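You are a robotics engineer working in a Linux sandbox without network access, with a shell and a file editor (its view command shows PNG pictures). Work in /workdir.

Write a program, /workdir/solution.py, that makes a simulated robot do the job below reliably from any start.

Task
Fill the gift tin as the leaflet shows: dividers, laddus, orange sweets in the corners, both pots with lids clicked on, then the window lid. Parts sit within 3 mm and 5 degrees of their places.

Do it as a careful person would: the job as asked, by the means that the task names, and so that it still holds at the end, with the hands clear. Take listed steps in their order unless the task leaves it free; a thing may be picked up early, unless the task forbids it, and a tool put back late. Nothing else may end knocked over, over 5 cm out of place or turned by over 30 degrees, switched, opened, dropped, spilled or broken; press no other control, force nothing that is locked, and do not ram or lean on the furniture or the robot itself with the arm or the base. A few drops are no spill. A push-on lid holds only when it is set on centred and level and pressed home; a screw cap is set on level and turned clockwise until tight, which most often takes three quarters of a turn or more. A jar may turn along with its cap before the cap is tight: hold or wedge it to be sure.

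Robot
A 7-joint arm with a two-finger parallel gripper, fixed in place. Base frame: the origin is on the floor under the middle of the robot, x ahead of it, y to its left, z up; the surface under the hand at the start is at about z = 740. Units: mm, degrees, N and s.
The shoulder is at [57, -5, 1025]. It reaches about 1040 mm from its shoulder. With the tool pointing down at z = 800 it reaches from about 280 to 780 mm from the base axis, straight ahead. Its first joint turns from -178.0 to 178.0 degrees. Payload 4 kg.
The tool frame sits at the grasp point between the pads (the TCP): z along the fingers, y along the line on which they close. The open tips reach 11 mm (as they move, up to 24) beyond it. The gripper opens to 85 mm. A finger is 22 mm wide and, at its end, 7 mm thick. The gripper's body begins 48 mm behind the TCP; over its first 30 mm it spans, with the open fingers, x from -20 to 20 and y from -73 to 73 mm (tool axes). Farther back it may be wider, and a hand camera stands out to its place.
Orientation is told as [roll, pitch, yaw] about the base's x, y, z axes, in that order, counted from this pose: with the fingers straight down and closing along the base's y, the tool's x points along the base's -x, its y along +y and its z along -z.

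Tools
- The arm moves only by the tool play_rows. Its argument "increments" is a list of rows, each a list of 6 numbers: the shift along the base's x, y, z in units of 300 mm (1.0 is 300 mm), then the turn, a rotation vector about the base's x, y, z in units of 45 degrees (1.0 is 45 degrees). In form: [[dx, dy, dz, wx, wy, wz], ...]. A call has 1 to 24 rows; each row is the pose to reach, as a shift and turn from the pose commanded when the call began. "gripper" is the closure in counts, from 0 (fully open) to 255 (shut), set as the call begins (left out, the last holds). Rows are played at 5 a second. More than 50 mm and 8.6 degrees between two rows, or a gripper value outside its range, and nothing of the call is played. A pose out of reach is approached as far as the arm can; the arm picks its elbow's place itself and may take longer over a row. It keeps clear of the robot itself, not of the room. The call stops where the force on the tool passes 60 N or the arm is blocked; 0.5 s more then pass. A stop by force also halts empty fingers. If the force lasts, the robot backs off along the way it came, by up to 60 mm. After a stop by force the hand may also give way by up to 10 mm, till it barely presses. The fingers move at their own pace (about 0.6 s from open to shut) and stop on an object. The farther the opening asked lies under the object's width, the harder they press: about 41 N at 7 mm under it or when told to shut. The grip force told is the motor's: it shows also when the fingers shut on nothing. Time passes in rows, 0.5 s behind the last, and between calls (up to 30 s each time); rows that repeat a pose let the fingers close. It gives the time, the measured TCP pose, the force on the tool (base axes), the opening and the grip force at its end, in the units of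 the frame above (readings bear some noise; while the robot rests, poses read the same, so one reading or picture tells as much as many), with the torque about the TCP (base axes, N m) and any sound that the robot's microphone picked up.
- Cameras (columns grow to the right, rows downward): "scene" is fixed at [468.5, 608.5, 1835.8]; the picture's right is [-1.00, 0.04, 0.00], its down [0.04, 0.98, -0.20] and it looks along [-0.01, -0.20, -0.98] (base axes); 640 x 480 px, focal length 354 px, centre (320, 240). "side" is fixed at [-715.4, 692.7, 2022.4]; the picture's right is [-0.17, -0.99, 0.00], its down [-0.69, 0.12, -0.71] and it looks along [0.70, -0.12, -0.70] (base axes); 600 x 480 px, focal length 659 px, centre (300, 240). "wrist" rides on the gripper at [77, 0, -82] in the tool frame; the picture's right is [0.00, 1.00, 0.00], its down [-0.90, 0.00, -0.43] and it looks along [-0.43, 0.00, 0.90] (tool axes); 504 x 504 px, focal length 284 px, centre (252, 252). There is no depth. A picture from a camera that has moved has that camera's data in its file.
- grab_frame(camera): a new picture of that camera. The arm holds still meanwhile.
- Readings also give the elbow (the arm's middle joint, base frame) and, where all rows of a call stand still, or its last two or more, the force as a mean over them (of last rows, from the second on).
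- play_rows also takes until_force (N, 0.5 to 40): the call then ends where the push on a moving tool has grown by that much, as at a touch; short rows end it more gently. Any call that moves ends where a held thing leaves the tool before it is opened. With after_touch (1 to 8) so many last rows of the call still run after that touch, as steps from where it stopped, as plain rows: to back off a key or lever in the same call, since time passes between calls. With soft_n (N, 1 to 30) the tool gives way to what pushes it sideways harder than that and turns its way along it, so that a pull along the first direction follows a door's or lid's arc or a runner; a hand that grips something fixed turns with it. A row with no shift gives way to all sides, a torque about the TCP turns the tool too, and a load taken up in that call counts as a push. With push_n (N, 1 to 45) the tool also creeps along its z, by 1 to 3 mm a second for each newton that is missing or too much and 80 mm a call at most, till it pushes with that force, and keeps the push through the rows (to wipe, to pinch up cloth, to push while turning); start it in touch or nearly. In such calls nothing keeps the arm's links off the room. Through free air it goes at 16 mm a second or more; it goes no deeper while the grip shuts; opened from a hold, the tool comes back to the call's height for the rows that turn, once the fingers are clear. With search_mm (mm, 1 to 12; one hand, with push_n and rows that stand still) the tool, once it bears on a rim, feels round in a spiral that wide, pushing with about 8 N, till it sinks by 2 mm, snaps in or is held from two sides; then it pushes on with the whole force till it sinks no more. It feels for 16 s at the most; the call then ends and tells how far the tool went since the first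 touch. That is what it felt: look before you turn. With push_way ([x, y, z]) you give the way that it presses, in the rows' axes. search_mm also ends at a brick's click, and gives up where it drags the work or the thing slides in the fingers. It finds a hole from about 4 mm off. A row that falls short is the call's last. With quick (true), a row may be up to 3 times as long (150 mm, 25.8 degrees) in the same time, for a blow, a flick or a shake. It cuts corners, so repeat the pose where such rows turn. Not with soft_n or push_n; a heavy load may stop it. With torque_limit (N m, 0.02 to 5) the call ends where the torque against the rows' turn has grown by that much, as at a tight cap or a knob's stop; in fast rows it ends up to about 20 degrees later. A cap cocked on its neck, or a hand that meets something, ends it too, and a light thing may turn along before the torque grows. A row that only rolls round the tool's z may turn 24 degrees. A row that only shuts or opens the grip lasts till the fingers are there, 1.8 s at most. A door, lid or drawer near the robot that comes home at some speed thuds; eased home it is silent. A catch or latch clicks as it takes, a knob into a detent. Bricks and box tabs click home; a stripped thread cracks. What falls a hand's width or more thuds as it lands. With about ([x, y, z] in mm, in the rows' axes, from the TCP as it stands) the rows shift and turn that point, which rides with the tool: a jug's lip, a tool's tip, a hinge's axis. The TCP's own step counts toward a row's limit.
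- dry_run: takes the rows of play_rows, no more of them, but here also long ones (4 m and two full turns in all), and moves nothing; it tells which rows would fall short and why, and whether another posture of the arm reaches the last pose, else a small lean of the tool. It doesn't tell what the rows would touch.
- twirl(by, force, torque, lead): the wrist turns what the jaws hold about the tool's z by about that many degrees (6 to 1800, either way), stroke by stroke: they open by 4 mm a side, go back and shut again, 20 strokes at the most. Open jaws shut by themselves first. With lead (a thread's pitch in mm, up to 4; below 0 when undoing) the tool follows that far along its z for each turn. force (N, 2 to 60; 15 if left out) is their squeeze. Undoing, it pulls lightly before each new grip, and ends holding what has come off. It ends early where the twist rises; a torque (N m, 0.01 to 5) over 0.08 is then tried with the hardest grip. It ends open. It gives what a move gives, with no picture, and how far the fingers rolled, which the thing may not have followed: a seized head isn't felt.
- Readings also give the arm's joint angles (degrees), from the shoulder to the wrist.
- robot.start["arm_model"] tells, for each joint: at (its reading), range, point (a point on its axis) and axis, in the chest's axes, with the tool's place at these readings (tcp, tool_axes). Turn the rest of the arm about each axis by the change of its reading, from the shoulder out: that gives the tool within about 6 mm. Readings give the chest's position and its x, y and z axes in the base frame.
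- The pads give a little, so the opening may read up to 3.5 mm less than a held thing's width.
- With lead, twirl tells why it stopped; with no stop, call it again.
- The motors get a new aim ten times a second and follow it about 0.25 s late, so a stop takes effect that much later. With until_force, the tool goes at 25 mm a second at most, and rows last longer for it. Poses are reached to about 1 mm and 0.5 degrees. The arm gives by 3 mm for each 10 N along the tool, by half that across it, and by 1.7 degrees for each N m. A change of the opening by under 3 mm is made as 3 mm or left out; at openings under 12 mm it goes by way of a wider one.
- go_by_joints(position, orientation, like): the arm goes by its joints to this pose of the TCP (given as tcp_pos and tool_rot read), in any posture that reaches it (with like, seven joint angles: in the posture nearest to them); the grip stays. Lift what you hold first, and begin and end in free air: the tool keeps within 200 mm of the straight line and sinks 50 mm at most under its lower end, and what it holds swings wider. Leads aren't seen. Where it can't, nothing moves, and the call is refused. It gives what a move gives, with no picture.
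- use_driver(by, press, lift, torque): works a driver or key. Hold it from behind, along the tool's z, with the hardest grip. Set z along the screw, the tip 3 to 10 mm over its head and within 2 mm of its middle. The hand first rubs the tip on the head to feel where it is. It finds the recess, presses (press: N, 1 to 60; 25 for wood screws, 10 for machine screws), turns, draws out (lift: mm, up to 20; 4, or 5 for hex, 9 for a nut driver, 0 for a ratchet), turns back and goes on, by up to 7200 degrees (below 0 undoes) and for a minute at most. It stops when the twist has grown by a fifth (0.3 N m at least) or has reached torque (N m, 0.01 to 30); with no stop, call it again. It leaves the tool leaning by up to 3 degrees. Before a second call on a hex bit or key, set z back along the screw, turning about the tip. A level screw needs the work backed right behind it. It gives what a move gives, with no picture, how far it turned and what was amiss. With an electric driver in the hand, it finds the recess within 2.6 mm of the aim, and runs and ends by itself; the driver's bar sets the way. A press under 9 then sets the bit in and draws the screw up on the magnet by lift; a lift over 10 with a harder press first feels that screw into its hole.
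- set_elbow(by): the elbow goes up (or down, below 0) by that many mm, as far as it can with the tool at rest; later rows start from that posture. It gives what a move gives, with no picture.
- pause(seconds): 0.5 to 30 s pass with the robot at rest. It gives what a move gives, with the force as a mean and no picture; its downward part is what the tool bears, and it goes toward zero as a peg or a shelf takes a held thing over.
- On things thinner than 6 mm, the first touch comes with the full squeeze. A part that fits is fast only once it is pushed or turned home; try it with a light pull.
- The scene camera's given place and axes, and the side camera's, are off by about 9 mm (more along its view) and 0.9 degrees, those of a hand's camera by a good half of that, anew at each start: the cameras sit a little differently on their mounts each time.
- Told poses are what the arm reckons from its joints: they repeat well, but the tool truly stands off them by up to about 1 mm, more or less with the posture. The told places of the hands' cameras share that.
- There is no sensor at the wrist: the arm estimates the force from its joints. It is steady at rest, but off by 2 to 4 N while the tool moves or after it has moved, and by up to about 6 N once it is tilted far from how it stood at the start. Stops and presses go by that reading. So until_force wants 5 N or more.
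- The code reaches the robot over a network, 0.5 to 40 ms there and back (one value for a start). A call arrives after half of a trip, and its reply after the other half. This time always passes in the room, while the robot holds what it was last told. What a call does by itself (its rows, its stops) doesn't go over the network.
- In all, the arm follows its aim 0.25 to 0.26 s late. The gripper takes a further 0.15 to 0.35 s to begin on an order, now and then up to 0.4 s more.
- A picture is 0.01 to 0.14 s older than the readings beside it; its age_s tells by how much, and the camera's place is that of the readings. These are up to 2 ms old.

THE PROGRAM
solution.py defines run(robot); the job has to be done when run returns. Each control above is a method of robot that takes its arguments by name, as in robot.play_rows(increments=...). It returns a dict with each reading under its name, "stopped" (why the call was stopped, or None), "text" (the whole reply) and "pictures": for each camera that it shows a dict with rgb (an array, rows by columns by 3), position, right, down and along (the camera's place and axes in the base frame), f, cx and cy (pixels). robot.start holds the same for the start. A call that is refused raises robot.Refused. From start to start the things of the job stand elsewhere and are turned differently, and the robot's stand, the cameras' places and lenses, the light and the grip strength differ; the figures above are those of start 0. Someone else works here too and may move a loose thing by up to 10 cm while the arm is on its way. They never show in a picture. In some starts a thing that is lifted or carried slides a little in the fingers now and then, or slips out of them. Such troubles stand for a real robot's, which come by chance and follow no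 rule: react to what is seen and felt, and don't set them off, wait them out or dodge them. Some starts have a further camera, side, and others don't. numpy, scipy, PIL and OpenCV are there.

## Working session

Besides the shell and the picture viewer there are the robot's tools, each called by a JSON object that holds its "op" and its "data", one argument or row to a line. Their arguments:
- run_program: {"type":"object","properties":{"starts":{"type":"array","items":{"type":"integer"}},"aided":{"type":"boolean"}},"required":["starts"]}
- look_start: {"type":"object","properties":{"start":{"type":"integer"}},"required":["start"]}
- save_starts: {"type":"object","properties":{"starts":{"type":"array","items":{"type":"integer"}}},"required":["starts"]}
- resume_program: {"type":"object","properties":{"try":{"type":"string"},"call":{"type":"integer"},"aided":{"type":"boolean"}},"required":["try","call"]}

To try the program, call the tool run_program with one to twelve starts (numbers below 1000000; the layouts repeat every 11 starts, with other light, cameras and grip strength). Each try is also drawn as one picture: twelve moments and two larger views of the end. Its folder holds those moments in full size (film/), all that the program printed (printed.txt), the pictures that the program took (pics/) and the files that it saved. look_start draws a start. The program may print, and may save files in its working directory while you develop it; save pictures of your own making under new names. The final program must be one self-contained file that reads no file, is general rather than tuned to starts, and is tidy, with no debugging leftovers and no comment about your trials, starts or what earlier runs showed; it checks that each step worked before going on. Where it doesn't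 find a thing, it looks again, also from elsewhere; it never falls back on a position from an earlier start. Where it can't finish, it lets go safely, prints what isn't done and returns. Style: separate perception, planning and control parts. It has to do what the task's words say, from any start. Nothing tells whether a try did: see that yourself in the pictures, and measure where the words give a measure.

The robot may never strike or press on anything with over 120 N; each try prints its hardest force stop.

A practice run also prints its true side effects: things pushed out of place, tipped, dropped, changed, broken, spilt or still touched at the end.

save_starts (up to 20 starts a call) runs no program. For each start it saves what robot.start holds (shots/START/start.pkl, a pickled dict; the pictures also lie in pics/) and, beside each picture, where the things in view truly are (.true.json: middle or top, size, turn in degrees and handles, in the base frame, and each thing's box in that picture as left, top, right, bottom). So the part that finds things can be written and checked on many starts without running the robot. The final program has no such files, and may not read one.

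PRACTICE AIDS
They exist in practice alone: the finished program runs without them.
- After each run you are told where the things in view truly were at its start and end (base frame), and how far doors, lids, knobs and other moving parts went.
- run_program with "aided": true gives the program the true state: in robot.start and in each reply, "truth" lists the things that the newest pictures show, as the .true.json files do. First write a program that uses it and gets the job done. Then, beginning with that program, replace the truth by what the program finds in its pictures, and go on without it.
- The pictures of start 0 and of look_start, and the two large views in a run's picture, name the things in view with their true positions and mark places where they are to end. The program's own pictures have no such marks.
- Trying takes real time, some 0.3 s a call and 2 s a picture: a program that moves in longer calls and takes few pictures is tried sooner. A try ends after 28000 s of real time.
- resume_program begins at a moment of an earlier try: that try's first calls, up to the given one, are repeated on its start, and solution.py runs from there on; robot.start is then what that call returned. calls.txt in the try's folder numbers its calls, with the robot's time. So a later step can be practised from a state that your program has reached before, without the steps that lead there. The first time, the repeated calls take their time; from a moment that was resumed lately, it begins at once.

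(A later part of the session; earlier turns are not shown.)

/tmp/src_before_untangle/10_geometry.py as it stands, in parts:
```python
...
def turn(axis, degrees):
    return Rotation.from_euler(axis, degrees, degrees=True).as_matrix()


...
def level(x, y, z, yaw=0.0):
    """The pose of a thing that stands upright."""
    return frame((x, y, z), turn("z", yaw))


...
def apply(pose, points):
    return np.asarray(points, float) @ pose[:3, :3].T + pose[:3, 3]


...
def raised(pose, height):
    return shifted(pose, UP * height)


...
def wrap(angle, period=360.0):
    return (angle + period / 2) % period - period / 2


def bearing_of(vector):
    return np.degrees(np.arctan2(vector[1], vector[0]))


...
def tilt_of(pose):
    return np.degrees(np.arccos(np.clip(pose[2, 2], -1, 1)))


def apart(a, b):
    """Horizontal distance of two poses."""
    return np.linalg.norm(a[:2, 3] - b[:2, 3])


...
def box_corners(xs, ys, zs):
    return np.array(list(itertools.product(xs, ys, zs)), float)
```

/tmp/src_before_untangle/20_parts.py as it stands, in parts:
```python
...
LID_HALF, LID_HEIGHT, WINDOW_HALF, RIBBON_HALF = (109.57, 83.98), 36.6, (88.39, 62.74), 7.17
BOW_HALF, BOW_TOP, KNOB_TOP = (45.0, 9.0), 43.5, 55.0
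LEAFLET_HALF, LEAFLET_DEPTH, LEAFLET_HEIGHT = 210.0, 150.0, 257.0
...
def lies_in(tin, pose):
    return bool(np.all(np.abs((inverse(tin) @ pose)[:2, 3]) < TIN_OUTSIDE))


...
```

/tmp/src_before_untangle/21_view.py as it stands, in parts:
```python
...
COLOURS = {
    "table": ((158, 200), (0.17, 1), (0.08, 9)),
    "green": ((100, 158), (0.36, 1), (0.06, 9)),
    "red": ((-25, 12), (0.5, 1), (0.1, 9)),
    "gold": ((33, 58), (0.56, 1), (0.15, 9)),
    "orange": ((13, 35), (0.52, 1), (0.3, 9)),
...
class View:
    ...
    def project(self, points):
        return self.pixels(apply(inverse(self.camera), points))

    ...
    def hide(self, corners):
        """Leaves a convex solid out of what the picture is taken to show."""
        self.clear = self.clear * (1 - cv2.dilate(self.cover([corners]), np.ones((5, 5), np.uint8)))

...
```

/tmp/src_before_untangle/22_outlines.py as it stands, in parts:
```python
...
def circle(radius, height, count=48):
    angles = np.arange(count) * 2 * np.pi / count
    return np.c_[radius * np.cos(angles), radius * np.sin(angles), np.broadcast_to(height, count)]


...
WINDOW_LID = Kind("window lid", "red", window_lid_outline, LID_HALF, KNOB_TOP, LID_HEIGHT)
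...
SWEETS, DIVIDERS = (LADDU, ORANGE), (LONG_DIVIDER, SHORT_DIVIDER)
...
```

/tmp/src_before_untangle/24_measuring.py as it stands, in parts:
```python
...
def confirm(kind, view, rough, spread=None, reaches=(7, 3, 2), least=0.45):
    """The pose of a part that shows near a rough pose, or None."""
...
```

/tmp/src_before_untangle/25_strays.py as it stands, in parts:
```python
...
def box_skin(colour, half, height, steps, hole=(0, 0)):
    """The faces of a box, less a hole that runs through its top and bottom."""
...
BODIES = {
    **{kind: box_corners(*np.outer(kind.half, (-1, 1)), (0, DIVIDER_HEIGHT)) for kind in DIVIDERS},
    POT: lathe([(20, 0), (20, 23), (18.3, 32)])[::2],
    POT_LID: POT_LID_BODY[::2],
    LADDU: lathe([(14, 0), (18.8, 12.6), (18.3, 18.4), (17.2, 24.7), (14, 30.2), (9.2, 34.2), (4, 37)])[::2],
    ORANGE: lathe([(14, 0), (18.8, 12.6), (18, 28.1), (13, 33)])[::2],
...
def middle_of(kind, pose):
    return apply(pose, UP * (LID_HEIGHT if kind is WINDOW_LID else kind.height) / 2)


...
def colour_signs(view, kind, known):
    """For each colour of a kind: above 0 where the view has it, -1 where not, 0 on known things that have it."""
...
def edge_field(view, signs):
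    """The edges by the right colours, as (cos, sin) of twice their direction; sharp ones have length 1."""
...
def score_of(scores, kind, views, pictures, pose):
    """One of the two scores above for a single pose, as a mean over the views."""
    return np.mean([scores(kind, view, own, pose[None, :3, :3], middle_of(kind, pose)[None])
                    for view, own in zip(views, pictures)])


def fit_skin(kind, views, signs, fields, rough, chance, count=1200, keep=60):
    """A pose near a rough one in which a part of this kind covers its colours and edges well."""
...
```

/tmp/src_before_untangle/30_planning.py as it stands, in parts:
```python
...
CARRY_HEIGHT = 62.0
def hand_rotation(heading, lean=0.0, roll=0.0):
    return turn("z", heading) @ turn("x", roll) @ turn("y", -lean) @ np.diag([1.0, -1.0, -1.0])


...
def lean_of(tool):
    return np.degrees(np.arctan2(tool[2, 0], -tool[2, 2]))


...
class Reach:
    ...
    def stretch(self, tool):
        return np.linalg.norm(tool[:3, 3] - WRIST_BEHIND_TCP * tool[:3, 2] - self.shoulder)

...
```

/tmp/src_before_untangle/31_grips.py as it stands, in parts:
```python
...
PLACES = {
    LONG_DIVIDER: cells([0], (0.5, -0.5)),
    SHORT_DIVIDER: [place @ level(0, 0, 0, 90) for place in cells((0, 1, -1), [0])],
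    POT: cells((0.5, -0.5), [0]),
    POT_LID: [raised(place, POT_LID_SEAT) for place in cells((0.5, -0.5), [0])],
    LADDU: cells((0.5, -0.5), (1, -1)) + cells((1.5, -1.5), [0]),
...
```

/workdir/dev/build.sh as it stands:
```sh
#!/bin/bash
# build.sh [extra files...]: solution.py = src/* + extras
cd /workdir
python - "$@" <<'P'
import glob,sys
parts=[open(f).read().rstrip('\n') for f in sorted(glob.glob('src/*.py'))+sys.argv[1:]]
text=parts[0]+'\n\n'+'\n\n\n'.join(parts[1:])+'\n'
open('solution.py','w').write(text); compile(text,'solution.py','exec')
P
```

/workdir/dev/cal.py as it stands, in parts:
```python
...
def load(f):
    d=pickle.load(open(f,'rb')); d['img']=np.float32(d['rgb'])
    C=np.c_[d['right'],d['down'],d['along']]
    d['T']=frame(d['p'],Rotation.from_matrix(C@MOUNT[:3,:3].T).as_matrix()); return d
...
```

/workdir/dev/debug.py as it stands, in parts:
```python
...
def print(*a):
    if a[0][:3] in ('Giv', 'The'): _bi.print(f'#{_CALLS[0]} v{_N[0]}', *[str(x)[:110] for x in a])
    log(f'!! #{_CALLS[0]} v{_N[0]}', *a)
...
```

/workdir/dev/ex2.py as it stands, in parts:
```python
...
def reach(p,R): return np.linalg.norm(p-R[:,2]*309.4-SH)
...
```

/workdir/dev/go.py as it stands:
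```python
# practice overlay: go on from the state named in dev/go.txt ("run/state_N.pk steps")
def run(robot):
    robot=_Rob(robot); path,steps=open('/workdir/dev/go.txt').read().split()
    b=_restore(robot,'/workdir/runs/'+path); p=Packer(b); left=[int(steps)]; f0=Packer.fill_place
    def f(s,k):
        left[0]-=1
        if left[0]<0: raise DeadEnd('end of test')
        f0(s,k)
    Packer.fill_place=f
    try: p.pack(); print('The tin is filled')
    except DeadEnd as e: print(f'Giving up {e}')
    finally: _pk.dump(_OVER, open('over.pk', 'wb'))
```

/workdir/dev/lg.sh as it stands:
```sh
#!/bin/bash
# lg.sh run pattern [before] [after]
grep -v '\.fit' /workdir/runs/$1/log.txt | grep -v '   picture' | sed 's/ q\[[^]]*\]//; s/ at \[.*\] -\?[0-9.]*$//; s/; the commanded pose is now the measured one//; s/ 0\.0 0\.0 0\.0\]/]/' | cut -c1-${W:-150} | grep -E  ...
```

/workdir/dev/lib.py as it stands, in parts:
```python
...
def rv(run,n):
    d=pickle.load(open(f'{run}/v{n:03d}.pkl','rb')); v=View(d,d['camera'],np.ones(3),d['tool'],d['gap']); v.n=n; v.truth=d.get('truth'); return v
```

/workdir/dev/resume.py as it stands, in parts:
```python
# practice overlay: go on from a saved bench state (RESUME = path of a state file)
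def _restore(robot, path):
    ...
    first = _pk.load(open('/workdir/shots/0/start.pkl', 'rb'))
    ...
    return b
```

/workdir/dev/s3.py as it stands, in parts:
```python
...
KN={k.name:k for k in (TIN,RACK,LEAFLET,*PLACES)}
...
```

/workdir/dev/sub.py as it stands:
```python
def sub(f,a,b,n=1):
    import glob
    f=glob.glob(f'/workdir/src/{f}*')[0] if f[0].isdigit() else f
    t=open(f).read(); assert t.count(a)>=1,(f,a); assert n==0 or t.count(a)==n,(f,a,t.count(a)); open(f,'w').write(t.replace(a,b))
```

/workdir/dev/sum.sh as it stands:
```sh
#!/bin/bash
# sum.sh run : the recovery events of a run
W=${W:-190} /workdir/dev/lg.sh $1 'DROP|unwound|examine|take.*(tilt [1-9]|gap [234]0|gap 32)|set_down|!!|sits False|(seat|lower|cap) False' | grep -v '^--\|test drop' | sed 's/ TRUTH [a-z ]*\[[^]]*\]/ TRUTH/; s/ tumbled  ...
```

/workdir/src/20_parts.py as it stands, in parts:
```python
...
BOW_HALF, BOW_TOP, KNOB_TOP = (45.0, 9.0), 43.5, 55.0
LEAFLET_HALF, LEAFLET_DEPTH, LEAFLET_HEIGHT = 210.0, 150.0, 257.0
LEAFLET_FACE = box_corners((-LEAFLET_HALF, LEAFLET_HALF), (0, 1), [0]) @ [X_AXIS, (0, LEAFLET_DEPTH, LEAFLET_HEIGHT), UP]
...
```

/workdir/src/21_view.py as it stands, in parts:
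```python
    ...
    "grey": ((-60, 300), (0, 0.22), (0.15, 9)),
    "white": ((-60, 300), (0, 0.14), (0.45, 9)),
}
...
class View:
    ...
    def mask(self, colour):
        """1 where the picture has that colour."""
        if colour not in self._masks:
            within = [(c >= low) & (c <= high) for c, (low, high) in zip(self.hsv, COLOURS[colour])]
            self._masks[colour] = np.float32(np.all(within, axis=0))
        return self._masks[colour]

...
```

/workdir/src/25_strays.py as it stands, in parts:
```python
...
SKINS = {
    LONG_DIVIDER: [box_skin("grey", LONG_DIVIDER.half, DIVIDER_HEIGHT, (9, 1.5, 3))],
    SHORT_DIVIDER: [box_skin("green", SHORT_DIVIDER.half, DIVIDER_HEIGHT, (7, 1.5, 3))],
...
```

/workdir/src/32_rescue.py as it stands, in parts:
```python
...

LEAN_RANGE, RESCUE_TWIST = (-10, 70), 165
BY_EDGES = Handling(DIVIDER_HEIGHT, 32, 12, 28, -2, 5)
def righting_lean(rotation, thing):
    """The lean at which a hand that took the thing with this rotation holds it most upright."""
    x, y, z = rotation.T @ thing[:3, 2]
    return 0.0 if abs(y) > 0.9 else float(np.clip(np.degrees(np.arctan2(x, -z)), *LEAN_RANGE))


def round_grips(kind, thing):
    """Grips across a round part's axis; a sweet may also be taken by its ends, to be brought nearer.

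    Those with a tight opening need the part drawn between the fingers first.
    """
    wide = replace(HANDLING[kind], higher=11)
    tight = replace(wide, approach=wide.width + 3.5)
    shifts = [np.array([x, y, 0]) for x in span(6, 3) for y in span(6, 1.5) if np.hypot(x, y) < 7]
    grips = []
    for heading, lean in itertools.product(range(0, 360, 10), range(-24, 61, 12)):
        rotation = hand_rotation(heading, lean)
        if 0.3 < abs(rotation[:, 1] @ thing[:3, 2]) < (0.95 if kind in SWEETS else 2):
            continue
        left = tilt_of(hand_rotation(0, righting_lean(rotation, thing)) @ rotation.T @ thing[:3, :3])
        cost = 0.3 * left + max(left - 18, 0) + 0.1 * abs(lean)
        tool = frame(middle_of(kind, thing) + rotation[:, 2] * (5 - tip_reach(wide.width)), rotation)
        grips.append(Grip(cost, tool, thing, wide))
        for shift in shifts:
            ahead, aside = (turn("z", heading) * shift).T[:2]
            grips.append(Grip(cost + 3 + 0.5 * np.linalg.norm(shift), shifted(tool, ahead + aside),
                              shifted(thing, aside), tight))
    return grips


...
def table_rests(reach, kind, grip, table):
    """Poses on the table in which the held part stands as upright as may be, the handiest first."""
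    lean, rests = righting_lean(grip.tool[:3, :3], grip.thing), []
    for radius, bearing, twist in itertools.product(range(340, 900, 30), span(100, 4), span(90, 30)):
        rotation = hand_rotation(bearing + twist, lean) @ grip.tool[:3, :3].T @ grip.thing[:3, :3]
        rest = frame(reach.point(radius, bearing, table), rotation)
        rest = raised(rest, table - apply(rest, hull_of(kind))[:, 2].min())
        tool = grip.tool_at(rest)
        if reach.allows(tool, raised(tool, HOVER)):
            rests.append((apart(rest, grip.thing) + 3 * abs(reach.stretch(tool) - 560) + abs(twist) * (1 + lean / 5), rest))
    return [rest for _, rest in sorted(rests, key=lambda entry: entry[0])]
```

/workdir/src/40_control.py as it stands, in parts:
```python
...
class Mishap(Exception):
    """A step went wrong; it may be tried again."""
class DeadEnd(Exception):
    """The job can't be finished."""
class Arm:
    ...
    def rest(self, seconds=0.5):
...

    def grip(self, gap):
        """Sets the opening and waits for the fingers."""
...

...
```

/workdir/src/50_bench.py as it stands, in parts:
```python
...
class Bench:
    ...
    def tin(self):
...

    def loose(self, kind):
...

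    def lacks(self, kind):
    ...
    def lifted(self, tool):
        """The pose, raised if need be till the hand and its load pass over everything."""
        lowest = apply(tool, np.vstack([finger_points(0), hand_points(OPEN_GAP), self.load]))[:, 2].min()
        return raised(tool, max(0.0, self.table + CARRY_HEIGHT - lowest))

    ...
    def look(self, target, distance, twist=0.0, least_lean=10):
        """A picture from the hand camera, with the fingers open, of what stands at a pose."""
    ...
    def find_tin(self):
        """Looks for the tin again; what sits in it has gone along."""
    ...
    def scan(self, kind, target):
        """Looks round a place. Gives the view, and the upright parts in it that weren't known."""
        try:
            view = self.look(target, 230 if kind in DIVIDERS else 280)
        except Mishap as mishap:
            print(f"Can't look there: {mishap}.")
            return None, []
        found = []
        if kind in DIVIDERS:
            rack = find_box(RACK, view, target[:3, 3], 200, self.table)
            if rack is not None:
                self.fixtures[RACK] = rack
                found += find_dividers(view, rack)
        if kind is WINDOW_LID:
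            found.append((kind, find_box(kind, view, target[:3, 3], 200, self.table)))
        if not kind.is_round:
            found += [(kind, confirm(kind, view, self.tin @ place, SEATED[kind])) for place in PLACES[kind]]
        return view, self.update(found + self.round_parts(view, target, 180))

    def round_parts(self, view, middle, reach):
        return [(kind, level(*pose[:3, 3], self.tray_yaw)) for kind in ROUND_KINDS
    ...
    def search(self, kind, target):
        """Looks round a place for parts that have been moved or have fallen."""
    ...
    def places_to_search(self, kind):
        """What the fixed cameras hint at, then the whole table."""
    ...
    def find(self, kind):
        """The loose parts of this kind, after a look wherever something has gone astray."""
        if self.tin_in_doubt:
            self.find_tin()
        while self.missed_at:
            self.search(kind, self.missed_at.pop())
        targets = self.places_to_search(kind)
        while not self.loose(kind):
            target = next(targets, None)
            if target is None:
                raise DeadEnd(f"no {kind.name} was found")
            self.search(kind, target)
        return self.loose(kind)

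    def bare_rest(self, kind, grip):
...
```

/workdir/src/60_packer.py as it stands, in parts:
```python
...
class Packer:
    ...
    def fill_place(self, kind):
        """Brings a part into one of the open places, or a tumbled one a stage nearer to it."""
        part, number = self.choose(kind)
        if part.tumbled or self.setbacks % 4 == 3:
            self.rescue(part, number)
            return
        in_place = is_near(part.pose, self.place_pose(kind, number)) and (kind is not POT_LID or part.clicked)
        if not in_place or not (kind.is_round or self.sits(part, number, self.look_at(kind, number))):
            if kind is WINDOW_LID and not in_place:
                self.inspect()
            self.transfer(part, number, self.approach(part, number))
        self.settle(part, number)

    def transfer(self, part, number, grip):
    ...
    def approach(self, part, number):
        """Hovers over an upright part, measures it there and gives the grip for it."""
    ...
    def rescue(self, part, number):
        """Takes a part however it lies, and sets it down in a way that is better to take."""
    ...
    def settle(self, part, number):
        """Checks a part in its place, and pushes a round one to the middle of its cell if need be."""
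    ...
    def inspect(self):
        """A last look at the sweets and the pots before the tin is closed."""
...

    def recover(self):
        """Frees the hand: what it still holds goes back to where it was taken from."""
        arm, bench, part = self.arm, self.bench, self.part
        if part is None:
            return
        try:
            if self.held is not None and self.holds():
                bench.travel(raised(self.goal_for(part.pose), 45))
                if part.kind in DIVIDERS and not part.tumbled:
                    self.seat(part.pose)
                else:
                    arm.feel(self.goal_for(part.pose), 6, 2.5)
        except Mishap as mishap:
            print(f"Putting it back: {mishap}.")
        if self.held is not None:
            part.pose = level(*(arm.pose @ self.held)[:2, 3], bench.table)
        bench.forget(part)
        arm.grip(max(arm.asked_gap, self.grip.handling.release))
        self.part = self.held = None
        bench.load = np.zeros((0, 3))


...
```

View /tmp/m1.png

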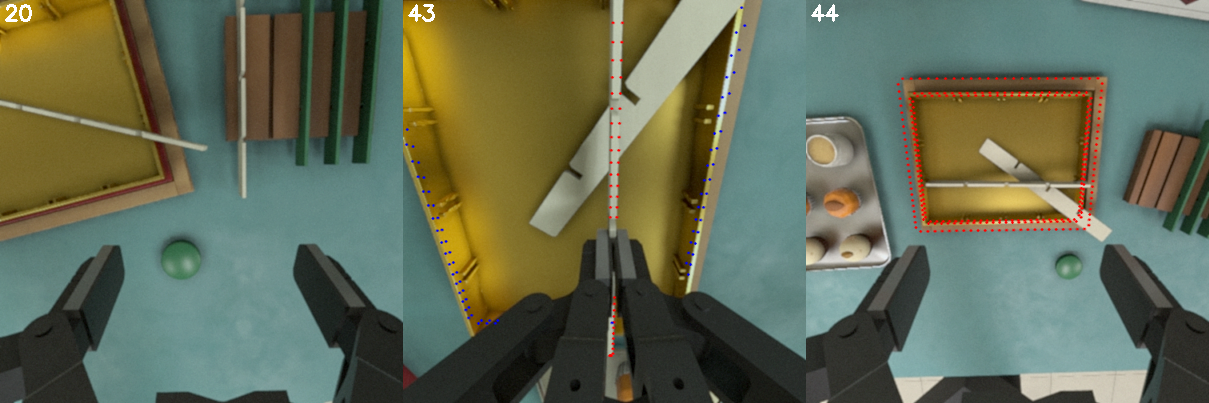

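```bash
cd /workdir; cat dev/cases.py | head -30; cat > /tmp/a.py <<'P'
import sys; sys.argv=sys.argv[:1]
exec(open('/workdir/dev/s3.py').read())
d=pickle.load(open('/workdir/runs/028_start44/stray_018.pk','rb')); kind=KN[d['kind']]; known=[(KN[k],p) for k,p in d['known']]
views=[rv('runs/028_start44',n) for n in d['views']]; rough=d['rough']
print([ (t['centre'],t.get('yaw'),t.get('tilt')) for t in pickle.load(open('/workdir/runs/028_start44/v018.pkl','rb'))['truth'] if 'long' in t['name']], rough[:3,3], bearing_of(rough[:3,0]))
signs=[colour_signs(v,kind,known) for v in views]; fields=[edge_field(v,o) for v,o in zip(views,signs)]
for seed in range(4):
    pose=fit_skin(kind,views,signs,fields,rough,np.random.default_rng(seed))
    print(middle_of(kind,pose),tilt_of(pose),pose[:3,0],score_of(cover_scores,kind,views,signs,pose),score_of(cover_scores,kind,views,[dict.fromkeys(signs[0],v.clear) for v in views],pose),score_of(outline_scores,kind,views,fields,pose))
im=[]
for v,s in zip(views,signs):
    a=np.uint8(np.clip(v.rgb,0,255)).copy(); a[s['grey']>0]=(255,0,255)
    for p in v.project(apply(pose,BODIES[kind])): cv2.circle(a,tuple(int(x) for x in p),1,(0,255,0),-1)
    im.append(a[:260])
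cv2.imwrite('/tmp/m1.png',np.hstack(im)[...,::-1])
P
python /tmp/a.py
```

```text
exec(open('/workdir/dev/lib.py').read())
import re
NAMES={'rava laddu':LADDU,'kesari sweet':ORANGE,'nut powder pot':POT}
def run_tin(run):
    m=re.search(r'tin \[(\S+) (\S+) (\S+)\] (\S+)',open(run+'/log.txt').read()); return level(*map(float,m.groups()))
def views(pattern,by=None):
    for run in sorted(glob.glob(f'/workdir/runs/{pattern}')):
        tin=run_tin(run)
        for m in re.finditer(r'picture (\d+) wrist call#\d+ by (.*)',open(run+'/log.txt').read()):
            if int(m[1])>4 and (by is None or re.search(by,m[2])):
                v=rv(run,int(m[1])); v.run=run; v.by=m[2]; yield v,tin
[([643.0, 304.0, 762.0], 33.0, 0), ([546.0, 396.0, 775.0], 108.0, 11)] [552.22 371.1  741.28] 108.0
[545.77 393.54 781.38] 171.69733535172492 [-0.3   0.94 -0.14] 0.08873239131224893 0.5173915820821882 0.76168865
[546.36 392.05 780.38] 7.76964006124654 [-0.31  0.94 -0.13] 0.0876127078886591 0.5044971814810656 0.7801018
[546.36 392.11 780.24] 7.8450359675275125 [-0.3   0.94 -0.13] 0.08510714739533776 0.5089007473280999 0.78358334
[546.34 392.57 779.65] 8.013534458185728 [-0.3   0.94 -0.14] 0.08889757386135859 0.5067388284884492 0.7819805
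```

View /tmp/m1.png

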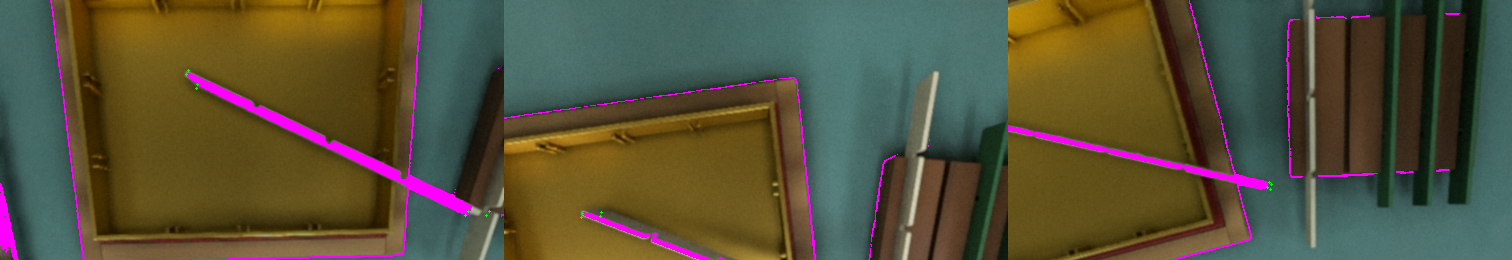

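```bash
cd /workdir; cat dev/s4.py | head -40; cat > /tmp/a.py <<'P'
import sys; sys.argv=sys.argv[:1]
exec(open('/workdir/dev/s3.py').read())
v=rv('runs/028_start44',19); h,s,val=v.hsv
for r in range(216,240,2): print(r,int(h[r,135]),round(float(s[r,135]),2),round(float(val[r,135]),2),end=' | ')
v=rv('runs/028_start44',18); h,s,val=v.hsv; print()
for r in range(96,116,2): print(r,int(h[r,240]),round(float(s[r,240]),2),round(float(val[r,240]),2),end=' | ')
print(); print('frame',[ (int(h[r,c]),round(float(s[r,c]),2),round(float(val[r,c]),2)) for r,c in ((245,250),(100,66),(100,405),(150,200))])
P
python /tmp/a.py
```

```text
# re-run measure_stray on all saved stray cases and compare with the truth
exec(open('/workdir/dev/sv.py').read())
from multiprocessing import Pool
TN={LADDU:'laddu',ORANGE:'kesari',POT:'nut powder pot',POT_LID:'pot lid',LONG_DIVIDER:'long',SHORT_DIVIDER:'short',WINDOW_LID:'lid'}
def one(f):
    run,n=f.split('/')[-2],int(f[-6:-3]); d=stray(run,n); k=d['kind']
    r=measure_stray(k,d['views'],d['rough'],d['known'],740.6); r=None if r is None else (r,tilt_of(r)>.1); m=middle_of(k,r[0] if r else d['rough'])
    ts=[t for t in d['views'][1].truth or [] if 'centre' in t and TN[k] in t['name']]
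    t=min(ts,key=lambda t:np.linalg.norm(t['centre']-m)) if ts else None
    s=f'{run} {n:3d} {k.name[:6]:6} '+('none' if r is None else f'tilt {tilt_of(r[0]):3.0f} {"T" if r[1] else "U"}')
    bad=t is None
    if t: e=m-t['centre']; s+=f' | true tilt {t.get("tilt",0):3.0f} err {e.round(1)} z {t["centre"][2]}'; bad=(np.linalg.norm(e)<35) if r is None else (np.abs(e).max()>3.5 or abs(tilt_of(r[0])-t.get('tilt',0))>12 or (r[1] and t.get('tilt',0)<3))
    return s,bad
if __name__=='__main__':
    fs=sorted(f for p in sys.argv[1].split(',') for f in glob.glob(f'/workdir/runs/{p}*/stray_*.pk'))
    skip=set(open('/workdir/dev/s4skip.txt').read().split()); fs=[f for f in fs if f.split('/')[-2]+':'+str(int(f[-6:-3])) not in skip]
    cv2.setNumThreads(1)
    with Pool(2) as P: R=P.map(one,fs)
    for s,bad in R:
        if bad or 'all' in sys.argv: print(s,'  <<<' if bad else '')
    print(len(R),'cases',sum(b for _,b in R),'flagged')
216 46 0.77 0.34 | 218 44 0.78 0.31 | 220 43 0.68 0.3 | 222 45 0.46 0.31 | 224 48 0.29 0.33 | 226 49 0.28 0.32 | 228 50 0.25 0.35 | 230 50 0.26 0.36 | 232 49 0.2 0.56 | 234 50 0.16 0.78 | 236 46 0.2 0.73 | 238 43 0.41 0.52 | 
96 52 0.22 0.51 | 98 61 0.14 0.62 | 100 60 0.14 0.62 | 102 62 0.15 0.51 | 104 59 0.17 0.41 | 106 51 0.23 0.37 | 108 47 0.5 0.28 | 110 45 0.76 0.27 | 112 44 0.78 0.3 | 114 45 0.77 0.32 | 
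frame [(34, 0.48, 0.47), (36, 0.5, 0.36), (34, 0.54, 0.41), (46, 0.77, 0.36)]
```

```bash
cd /workdir; (OMP_NUM_THREADS=1 python dev/s4.py 019,020,023,025,028 > /tmp/before.txt 2>&1; tail -1 /tmp/before.txt); cat > /tmp/e.py <<'P'
exec(open('/workdir/dev/sub.py').read())
sub('21', '''        """1 where the picture has that colour."""
        if colour not in self._masks:
            within = [(c >= low) & (c <= high) for c, (low, high) in zip(self.hsv, COLOURS[colour])]
            self._masks[colour] = np.float32(np.all(within, axis=0))
''', '''        """1 where the picture has that colour; several names may be joined by "or"."""
        if colour not in self._masks:
            within = [[(c >= low) & (c <= high) for c, (low, high) in zip(self.hsv, COLOURS[name])]
                      for name in colour.split(" or ")]
            self._masks[colour] = np.float32(np.all(within, axis=1).any(0))
''')
sub('21', '''    "white":''', '''    "beige": ((36, 110), (0.2, 0.35), (0.2, 9)),
    "white":''')
sub('25', 'box_skin("grey", LONG', 'box_skin("grey or beige", LONG')
P
python /tmp/e.py; dev/build.sh dev/debug.py; cat dev/lib.py | head -12; OMP_NUM_THREADS=1 python dev/s4.py 019,020,023,025,028 > /tmp/after.txt 2>&1; diff /tmp/before.txt /tmp/after.txt; grep -c . /tmp/after.txt; grep long /tmp/after.txt
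```

```text
178 cases 43 flagged
import pickle,glob,sys,os; sys.path.insert(0,"/workdir/dev")
for _f in sorted(glob.glob('/workdir/src/*.py')):
    exec(compile(open(_f).read(),_f,'exec'))
np.set_printoptions(precision=2,suppress=True,linewidth=200)
def draw(view,pts,cols=((255,0,0),(0,0,255),(255,0,255),(0,255,255),(255,255,0),(0,255,0)),s=2,crop=None,gamma=0.8,rad=16):
    im=cv2.resize(np.uint8(255*np.clip(view.rgb/255,0,1)**gamma),None,fx=s,fy=s,interpolation=cv2.INTER_CUBIC)
    for i,P in enumerate(pts):
        for p in P:
            if np.abs(p).max()<2000: cv2.circle(im,tuple(np.round(((p+.5)*s-.5)*16).astype(int)),rad,cols[i%len(cols)],-1,cv2.LINE_AA,4)
    if crop is not None:
        (x,y),w,h=crop; x=int(np.clip(x-w/2,0,view.size[0]-w)*s); y=int(np.clip(y-h/2,0,view.size[1]-h)*s); im=im[y:y+int(h*s),x:x+int(w*s)]
    return im
Still running in the background as job /tmp/bash_jobs.1000/bf94edf92540 (pid 8822).
```

```bash
cd /workdir; J=/tmp/bash_jobs.1000/bf94edf92540; ls $J; cat $J/rc 2>/dev/null; tail -n +14 $J/stdout | cut -c1-150 | head -60
```

```text
pid
rc
stderr
stdout
waiter
0
34d33
< 025_start38  21 long d tilt   0 U | true tilt   9 err [-1.3  0.7  3.8] z 774.0   <<<
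40c39
< 028_start44  18 long d none | true tilt  11 err [  6.2 -24.9 -23.7] z 775.0   <<<
---
> 028_start44  18 long d tilt  11 T | true tilt  11 err [ 1.4 -4.4  2.1] z 775.0   <<<
44c43
< 178 cases 43 flagged
---
> 178 cases 42 flagged
43
028_start44  18 long d tilt  11 T | true tilt  11 err [ 1.4 -4.4  2.1] z 775.0   <<<
```

```bash
cd /workdir; cat > /tmp/a.py <<'P'
import sys; sys.argv=sys.argv[:1]
exec(open('/workdir/dev/s3.py').read())
def lid_frame(lid):
    (a,b),(c,d)=WINDOW_HALF,LID_HALF
    bars=[((-c,c),(s*b,s*d)) for s in (1,-1)]+[((s*a,s*c),(-d,d)) for s in (1,-1)]+[((-RIBBON_HALF,RIBBON_HALF),(-d,d))]
    return [apply(lid,box_corners(xs,ys,[LID_HEIGHT,LID_HEIGHT-2])) for xs,ys in bars]+[apply(lid,box_corners((-45,45),(-14,14),(LID_HEIGHT,KNOB_TOP)))]
for run in ('028_start45','028_start46','028_start47','028_start48','028_start49','013_start23','025_start38'):
    log=open(f'/workdir/runs/{run}/log.txt').read()
    n=int(re.findall(r'picture (\d+) wrist',log)[-1]); v=rv('runs/'+run,n)
    m=re.findall(r'fit window lid v\d+ .* at \[(\S+) (\S+) (\S+)\] (\S+)',log)[-1]; lid=level(*map(float,m))
    m=re.findall(r'fit rim v\d+ .* at \[(\S+) (\S+) (\S+)\] (\S+)',log)[-1]; tin=level(*map(float,m))
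    for c in lid_frame(lid): v.hide(c)
    tr=[np.array(t['centre']) for t in v.truth if 'laddu' in t['name'] or 'kesari' in t['name']]
    out=[]
    for kind in SWEETS:
        for pl in PLACES[kind]:
            pose=confirm(kind,v,tin@pl)
            t=min(tr,key=lambda t:np.linalg.norm(t-(tin@pl)[:3,3]))
            out.append('  -  ' if pose is None else f'{apart(pose,tin@pl):.1f}/{np.linalg.norm(t[:2]-pose[:2,3]):.1f}')
    print(run,*out)
P
python /tmp/a.py
```

```text
028_start45   -   0.2/0.5   -   0.4/1.4 0.6/1.3 0.5/1.6   -     -     -     -  
028_start46 5.1/0.7 6.1/0.7 5.2/1.1 6.5/0.5 6.2/0.5 5.0/0.3   -   5.1/0.4   -     -  
028_start47 0.8/0.3 0.8/0.8 0.9/0.1 0.3/0.6 0.6/0.7 0.8/0.1   -     -     -     -  
028_start48 1.4/0.8 1.5/0.2 1.0/1.0 0.1/0.3 1.9/0.9 0.9/0.5   -   1.4/0.1   -     -  
028_start49 0.7/0.2 1.0/0.3 0.8/0.8 1.9/0.6 0.8/0.5 0.9/0.5   -   1.7/1.1   -     -  
013_start23 0.6/0.5 1.0/0.5 0.4/0.4 0.4/0.3 1.3/1.3 0.7/0.5   -     -     -     -  
025_start38 0.4/0.5 0.6/0.3 0.9/0.7 0.5/0.6 2.1/0.6 1.1/0.4   -   0.7/1.2   -   1.3/0.4
```

```bash
cd /workdir; cat > /tmp/e.py <<'P'
exec(open('/workdir/dev/sub.py').read())
sub('50', '''        return raised(tool, max(0.0, self.table + CARRY_HEIGHT - lowest))''',
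'''        top = max([self.table + CARRY_HEIGHT] + [part.pose[2, 3] + part.kind.height + 10 for part in self.parts])
        return raised(tool, max(0.0, top - lowest))''')
sub('50', '''        """The loose parts of this kind, after a look wherever something has gone astray."""
        if self.tin_in_doubt:
            self.find_tin()
        while self.missed_at:
            self.search(kind, self.missed_at.pop())
        targets = self.places_to_search(kind)
        while not self.loose(kind):
            target = next(targets, None)
            if target is None:
                raise DeadEnd(f"no {kind.name} was found")
            self.search(kind, target)
        return self.loose(kind)
''', '''        """The loose parts of this kind, after a search for any that has gone astray."""
        if self.tin_in_doubt:
            self.find_tin()
        missed, self.missed_at = self.missed_at, []
        for target in missed:
            self.search(kind, target)
        targets = itertools.chain(missed, self.places_to_search(kind))
        while self.lacks(kind) and (target := next(targets, None)) is not None:
            self.search(kind, target)
        if not self.loose(kind):
            raise DeadEnd(f"no {kind.name} was found")
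        return self.loose(kind)
''')
sub('60', '''        if part.tumbled or self.setbacks % 4 == 3:
            self.rescue(part, number)
            return
''', '''        if part.tumbled or self.setbacks % 4 == 3 or kind is WINDOW_LID and lies_in(self.bench.tin, part.pose):
            self.rescue(part, number)
            return
''')
sub('60', '''            if kind is WINDOW_LID and not in_place:
                self.inspect()
            self.transfer(part, number, self.approach(part, number))
        self.settle(part, number)
''', '''            if kind is WINDOW_LID:
                self.inspect()
            self.transfer(part, number, self.approach(part, number))
        self.settle(part, number)
        if kind is WINDOW_LID:
            self.look_through(part)
''')
sub('60', '''    def recover(self):''', '''    def look_through(self, lid):
        """Checks through the window that closing the tin hasn't shaken the sweets out of their places."""
        view = self.bench.look(self.bench.tin, 240, least_lean=16)
        for bar in WINDOW_BARS:
            view.hide(apply(lid.pose, bar))
        places = [(kind, self.bench.tin @ place) for kind in SWEETS for place in PLACES[kind]]
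        seen = [(confirm(kind, view, place), place) for kind, place in places]
        if sum(pose is not None and apart(pose, place) > 3.6 for pose, place in seen) > 1:
            lid.place = None
            raise Mishap("the sweets have shifted under it")

    def recover(self):''')
sub('20', '''LEAFLET_HALF, LEAFLET_DEPTH''', '''WINDOW_BARS = [box_corners(xs, ys, (LID_HEIGHT - 2, LID_HEIGHT)) for side in np.array([[1], [-1]]) for xs, ys in (
    (side * (WINDOW_HALF[0], LID_HALF[0]), (-LID_HALF[1], LID_HALF[1])),
    ((-LID_HALF[0], LID_HALF[0]), side * (WINDOW_HALF[1], LID_HALF[1])),
    (side * (0, RIBBON_HALF), (-LID_HALF[1], LID_HALF[1])))]
LEAFLET_HALF, LEAFLET_DEPTH''')
P
python /tmp/e.py; dev/build.sh dev/debug.py; python -c "
exec(open('dev/lib.py').read()); print([ (b.min(0),b.max(0)) for b in WINDOW_BARS][:3])"; for s in 47 49; do dev/sum.sh 028_start$s | cut -c1-130; done
```

```text
[(array([ 88.39, -83.98,  34.6 ]), array([109.57,  83.98,  36.6 ])), (array([-109.57,   62.74,   34.6 ]), array([109.57,  83.98,  36.6 ])), (array([  0.  , -83.98,  34.6 ]), array([ 7.17, 83.98, 36.6 ]))]
!! #87 v16 Short: stopped in row 4: the held thing left the tool.
examine short v18 [648 -368 761] tilt 0 x 1 up 0 U TRUTH d[0.0 -0.2 0.3] tilt 0
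lower False [0.1 0.6 26.1 0.0 0.1 0.0]
sits False pot lid 0 [2.3 2.2 0.0]
!! #400 v62 Orange sweet: stopped in row 5: the held thing left the tool.
examine orange v64 [693 324 762] tilt 107 x 180 up -8 T TRUTH d[0.3 0.3 -0.4] tilt 102
take orange cost 48.7 at [693 324 762] tilt 107 lean 12 roll -0 twist -47 rise 0.0 gap 52
set_down [931 122 750] tilt 50 lean 70 twist -0
examine orange v68 [974 115 758] tilt 99 x -0 up 39 T TRUTH d[0.1 -0.2 0.0] tilt 94
take orange cost 87.1 at [974 115 758] tilt 99 lean 48 roll -0 twist 23 rise 0.0 gap 52
set_down [905 242 755] tilt 77 lean 70 twist -0
examine orange v72 [928 252 759] tilt 100 x -140 up 25 T TRUTH d[0.6 -0.4 -1.3] tilt 94
take orange cost 77.4 at [928 252 759] tilt 100 lean 36 roll -0 twist 4 rise 0.0 gap 40
set_down [901 118 752] tilt 66 lean 70 twist -30
unwound [4 4 -4 103 0 72 0] [386 47 1041] None
examine orange v76 [931 121 760] tilt 91 x -31 up -33 T TRUTH d[1.3 0.5 -2.0] tilt 86
take orange cost 68.1 at [931 121 760] tilt 91 lean 36 roll -0 twist -28 rise 0.0 gap 40
set_down [747 -499 751] tilt 58 lean 70 twist 0
examine orange v80 [762 -532 758] tilt 100 x 144 up -32 T TRUTH d[0.2 -0.4 -0.9] tilt 94
take orange cost 71.5 at [762 -532 758] tilt 100 lean 36 roll -0 twist 7 rise 0.0 gap 52
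set_down [628 -548 752] tilt 66 lean 70 twist -0
examine orange v84 [657 -559 759] tilt 93 x -41 up -62 T TRUTH d[-0.1 -0.6 -1.5] tilt 86
take orange cost 45.9 at [657 -559 759] tilt 93 lean 24 roll -0 twist -17 rise 0.0 gap 52
set_down [527 -598 749] tilt 47 lean 70 twist 0
examine orange v88 [525 -588 757] tilt 0 x -54 up -0 U TRUTH d[-0.5 -0.1 1.1] tilt 0
sits False orange 2 [4.0 -0.8 0.0]
!! #650 v107 The tin is filled and closed.
sits False pot lid 0 [2.5 1.4 0.0]
!! #239 v35 Pot lid: stopped in row 4: the held thing left the tool.
examine pot lid v37 [791 260 744] tilt 0 x -37 up -0 U TRUTH d[-163 82.7 15.7] tilt 0
sits False pot lid 1 [2.0 0.7 0.0]
!! #366 v56 Laddu: stopped in row 5: the held thing left the tool.
examine laddu v58 at [298 460 744] none
examine laddu v61 at [289 621 740] none
examine laddu v64 [270 502 763] tilt 0 x -0 up -0 U TRUTH d[-0.5 0.2 -1.6] tilt 0
!! #456 v76 Orange sweet: stopped in row 5: the held thing left the tool.
examine orange v78 [325 609 762] tilt 0 x 143 up 0 U TRUTH d[0.2 0.4 -0.3] tilt 0
!! #477 v81 Orange sweet: stopped in row 1: the held thing left the tool.
examine orange v83 [323 621 761] tilt 0 x 143 up 0 U TRUTH d[-0.5 -0.1 0.3] tilt 0
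sits False orange 1 [-2.3 -1.2 0.0]
unwound [25 4 -12 103 1 72 -1] [326 195 1040] None
!! #582 v99 Window lid: no window lid shows in its place.
examine window lid v101 [570 356 787] tilt 12 x 134 up -133 T TRUTH d[1.6 2.1 -27.2] tilt 0
take window lid cost 0.9 at [570 356 787] tilt 12 lean -1 roll 12 twist -80 rise 0.0 gap 50
set_down [693 -89.1 739] tilt 0 lean 0 twist 0
examine window lid v105 [693 -89.2 758] tilt 0 x 172 up 0 U TRUTH d[-85.2 376 9.9] tilt 0
sits False laddu 1 [-3.4 -4.2 0.0]
sits False laddu 1 [-2.2 0.5 0.0]
sits False laddu 3 [-3.4 -3.1 0.0]
sits False laddu 3 [0.9 -2.0 0.0]
sits False orange 3 [-4.5 -3.6 0.0]
sits False orange 1 [-1.2 -4.1 0.0]
sits False orange 1 [2.3 0.3 0.0]
!! #712 v122 The tin is filled and closed.
```

```bash
cd /workdir; cat > /tmp/e.py <<'P'
exec(open('/workdir/dev/sub.py').read())
sub('32', '''    x, y, z = rotation.T @ thing[:3, 2]
    return 0.0 if abs(y) > 0.9 else float(np.clip(np.degrees(np.arctan2(x, -z)), *LEAN_RANGE))
''', '''    x, _, z = rotation.T @ thing[:3, 2]
    return float(np.clip(np.degrees(np.arctan2(x, -z)), *LEAN_RANGE))


def tilt_left(rotation, thing):
    return tilt_of(hand_rotation(0, righting_lean(rotation, thing)) @ rotation.T @ thing[:3, :3])


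def stays_lying(kind, rotation, thing):
    """Whether a lying sweet can't be stood up from this grip, but only be brought to a handier place."""
    return kind in SWEETS and tilt_of(thing) < 135 and tilt_left(rotation, thing) > TIPPING_ANGLE
''')
sub('32', 'LEAN_RANGE, RESCUE_TWIST = (-10, 70), 165', 'LEAN_RANGE, RESCUE_TWIST, TIPPING_ANGLE = (-10, 70), 165, 32')
sub('32', '''        if 0.3 < abs(rotation[:, 1] @ thing[:3, 2]) < (0.95 if kind in SWEETS else 2):
            continue
        left = tilt_of(hand_rotation(0, righting_lean(rotation, thing)) @ rotation.T @ thing[:3, :3])
        cost = 0.3 * left + max(left - 18, 0) + 0.1 * abs(lean)
''', '''        endwise, left = abs(rotation[:, 1] @ thing[:3, 2]), tilt_left(rotation, thing)
        if endwise > 0.3 and not (kind in SWEETS and endwise > 0.95):
            continue
        cost = 30 + 10 * endwise if stays_lying(kind, rotation, thing) else 0.3 * left + max(left - 18, 0)
        cost += 0.1 * abs(lean)
''')
sub('32', '''a sweet may also be taken by its ends, to be brought nearer.''', '''a sweet may also be taken by its ends.''')
sub('32', '''    lean, rests = righting_lean(grip.tool[:3, :3], grip.thing), []
''', '''    lying, rests = stays_lying(kind, grip.tool[:3, :3], grip.thing), []
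    lean = lean_of(grip.tool) if lying else righting_lean(grip.tool[:3, :3], grip.thing)
''')
sub('32', '''            rests.append((apart(rest, grip.thing) + 3 * abs(reach.stretch(tool) - 560) + abs(twist) * (1 + lean / 5), rest))
''', '''            unhandy = abs(radius - 460) + abs(wrap(bearing_of(rest[:3, 2]) - bearing)) if lying else abs(reach.stretch(tool) - 500)
            rests.append((apart(rest, grip.thing) + 3 * unhandy + abs(twist) * (1 + abs(lean) / 5), rest))
''')
P
python /tmp/e.py; ls runs/028_start47/state_4* | tr '\n' ' '; echo "028_start47/state_401.pk 4" > dev/go.txt; dev/build.sh dev/debug.py dev/resume.py dev/go.py
```

```text
runs/028_start47/state_401.pk runs/028_start47/state_435.pk runs/028_start47/state_455.pk runs/028_start47/state_481.pk 
```

{"op": "resume_program", "data": {
  "try": "028_start47",
  "call": 401,
  "aided": true
}}

```text
start 47: the program ran to its end; ended at 882 s after 90 calls; force stops 0; side effects: none; picture: runs/029_start47/film.png
truly, at the start (base frame, mm): long divider middle [647.0, -261.0, 762.0], turned 1.0 degrees; long divider middle [647.0, -288.0, 762.0], turned 1.0 degrees; short divider middle [647.0, -315.0, 762.0], turned 1.0 degrees; short divider middle [648.0, -342.0, 762.0], turned 1.0 degrees; short divider middle [648.0, -369.0, 762.0], turned 1.0 degrees; rava laddu middle [557.0, 286.0, 762.0], turned -67.0 degrees; rava laddu middle [583.0, 224.0, 762.0], turned -67.0 degrees; rava laddu middle [609.0, 162.0, 762.0], turned -67.0 degrees; rava laddu middle [636.0, 101.0, 762.0], turned -67.0 degrees; rava laddu middle [619.0, 312.0, 762.0], turned -67.0 degrees; rava laddu middle [646.0, 251.0, 762.0], turned -67.0 degrees; kesari sweet middle [672.0, 189.0, 762.0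], turned -67.0 degrees; kesari sweet middle [698.0, 127.0, 762.0], turned -67.0 degrees; kesari sweet middle [682.0, 339.0, 762.0], turned -67.0 degrees; kesari sweet middle [708.0, 277.0, 762.0], turned -67.0 degrees; nut powder pot middle [734.0, 216.0, 760.0], turned -67.0 degrees
truly, at the end (base frame, mm): long divider middle [662.0, -101.0, 760.0], turned 90.0 degrees; long divider middle [610.0, -101.0, 760.0], turned 90.0 degrees; short divider middle [636.0, -152.0, 760.0], turned 0.0 degrees; short divider middle [637.0, -50.0, 760.0], turned 0.0 degrees; short divider middle [636.0, -101.0, 760.0], turned -1.0 degrees; rava laddu middle [636.0, -24.0, 768.0], turned -88.0 degrees; rava laddu middle [635.0, -178.0, 768.0], turned -90.0 degrees; rava laddu middle [687.0, -126.0, 768.0], turned -90.0 degrees; rava laddu middle [584.0, -127.0, 768.0], turned -91.0 degrees; rava laddu middle [586.0, -75.0, 768.0], turned -89.0 degrees; rava laddu middle [687.0, -75.0, 768.0], turned -90.0 degrees; kesari sweet middle [672.0, 189.0, 762.0], turned -67.0 degrees; kesari sweet middle [698.0, 127.0, 762.0], turned -67.0 degrees; kesari sweet middle [584.0, -24.0, 768.0], turned -58.0 degrees; kesari sweet middle [686.0, -25.0, 768.0], turned -91.0 degrees; nut powder pot middle [636.0, -126.0, 766.0], turned -90.0 degrees
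#90 v18 Giving up end of test
```

```bash
cd /workdir; dev/sum.sh 029_start47 | cut -c1-130
```

```text
examine orange v2 [693 324 762] tilt 107 x -180 up -7 T TRUTH d[0.4 0.3 0.0] tilt 102
take orange cost 33.8 at [693 324 762] tilt 107 lean 12 roll -0 twist -47 rise 0.0 gap 52
set_down [425 162 765] tilt 107 lean 12 twist -1
examine orange v6 [439 173 759] tilt 109 x -137 up 34 T TRUTH d[0.5 0.3 -1.7] tilt 102
take orange cost 7.0 at [439 173 759] tilt 109 lean -24 roll -0 twist 5 rise 0.0 gap 52
set_down [665 -507 743] tilt 15 lean 70 twist -0
examine orange v10 [667 -509 757] tilt 0 x 136 up 0 U TRUTH d[-0.2 -0.2 1.1] tilt 0
!! #90 v18 Giving up end of test
```

```bash
cd /workdir; dev/build.sh dev/debug.py; cat > dev/judge.py <<'P'
# judge.py run...: worst miss of the parts from their places at the last look (aided runs)
exec(open('/workdir/dev/lib.py').read())
import re
for run in sys.argv[1:]:
  for d in sorted(glob.glob(f'/workdir/runs/{run}*')):
    log=open(d+'/log.txt').read(); n=int(re.findall(r'picture (\d+) wrist',log)[-1]); T=pickle.load(open(f'{d}/v{n:03d}.pkl','rb'))['truth']
    if not T: continue
    div=[t for t in T if 'divider' in t['name']]; c=np.mean([t['centre'][:2] for t in div],0); yaw=[t['yaw'] for t in div if 'long' in t['name']][0]
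    e=[]
    for t in T:
        if 'divider' in t['name'] or 'centre' not in t: continue
        p=turn('z',-yaw)[:2,:2]@(np.array(t['centre'][:2])-c); g=np.array([(np.floor(p[0]/51)+.5)*51,np.round(p[1]/51)*51]); e.append(np.linalg.norm(p-g))
    print(d[14:],'worst',np.round(sorted(e)[-3:],1),'mishaps',log.count('!!')-1,'unwinds',log.count('unwound'),log.strip().split('!!')[-1].split('\n')[0][:60])
P
python dev/judge.py 028
```

```text
028_start44 worst [26.1 26.8 32.4] mishaps 18 unwinds 0  #335 v56 Giving up: a long divider keeps going wrong. Not d
028_start45 worst [1.5 1.6 2.5] mishaps 0 unwinds 0  #468 v72 The tin is filled and closed.
028_start46 worst [6.2 6.3 6.3] mishaps 0 unwinds 1  #472 v72 The tin is filled and closed.
028_start47 worst [0.9 1.7 1.9] mishaps 2 unwinds 1  #650 v107 The tin is filled and closed.
028_start48 worst [1.5 1.6 1.6] mishaps 0 unwinds 0  #470 v70 The tin is filled and closed.
028_start49 worst [1.  1.1 2.1] mishaps 5 unwinds 1  #712 v122 The tin is filled and closed.
```

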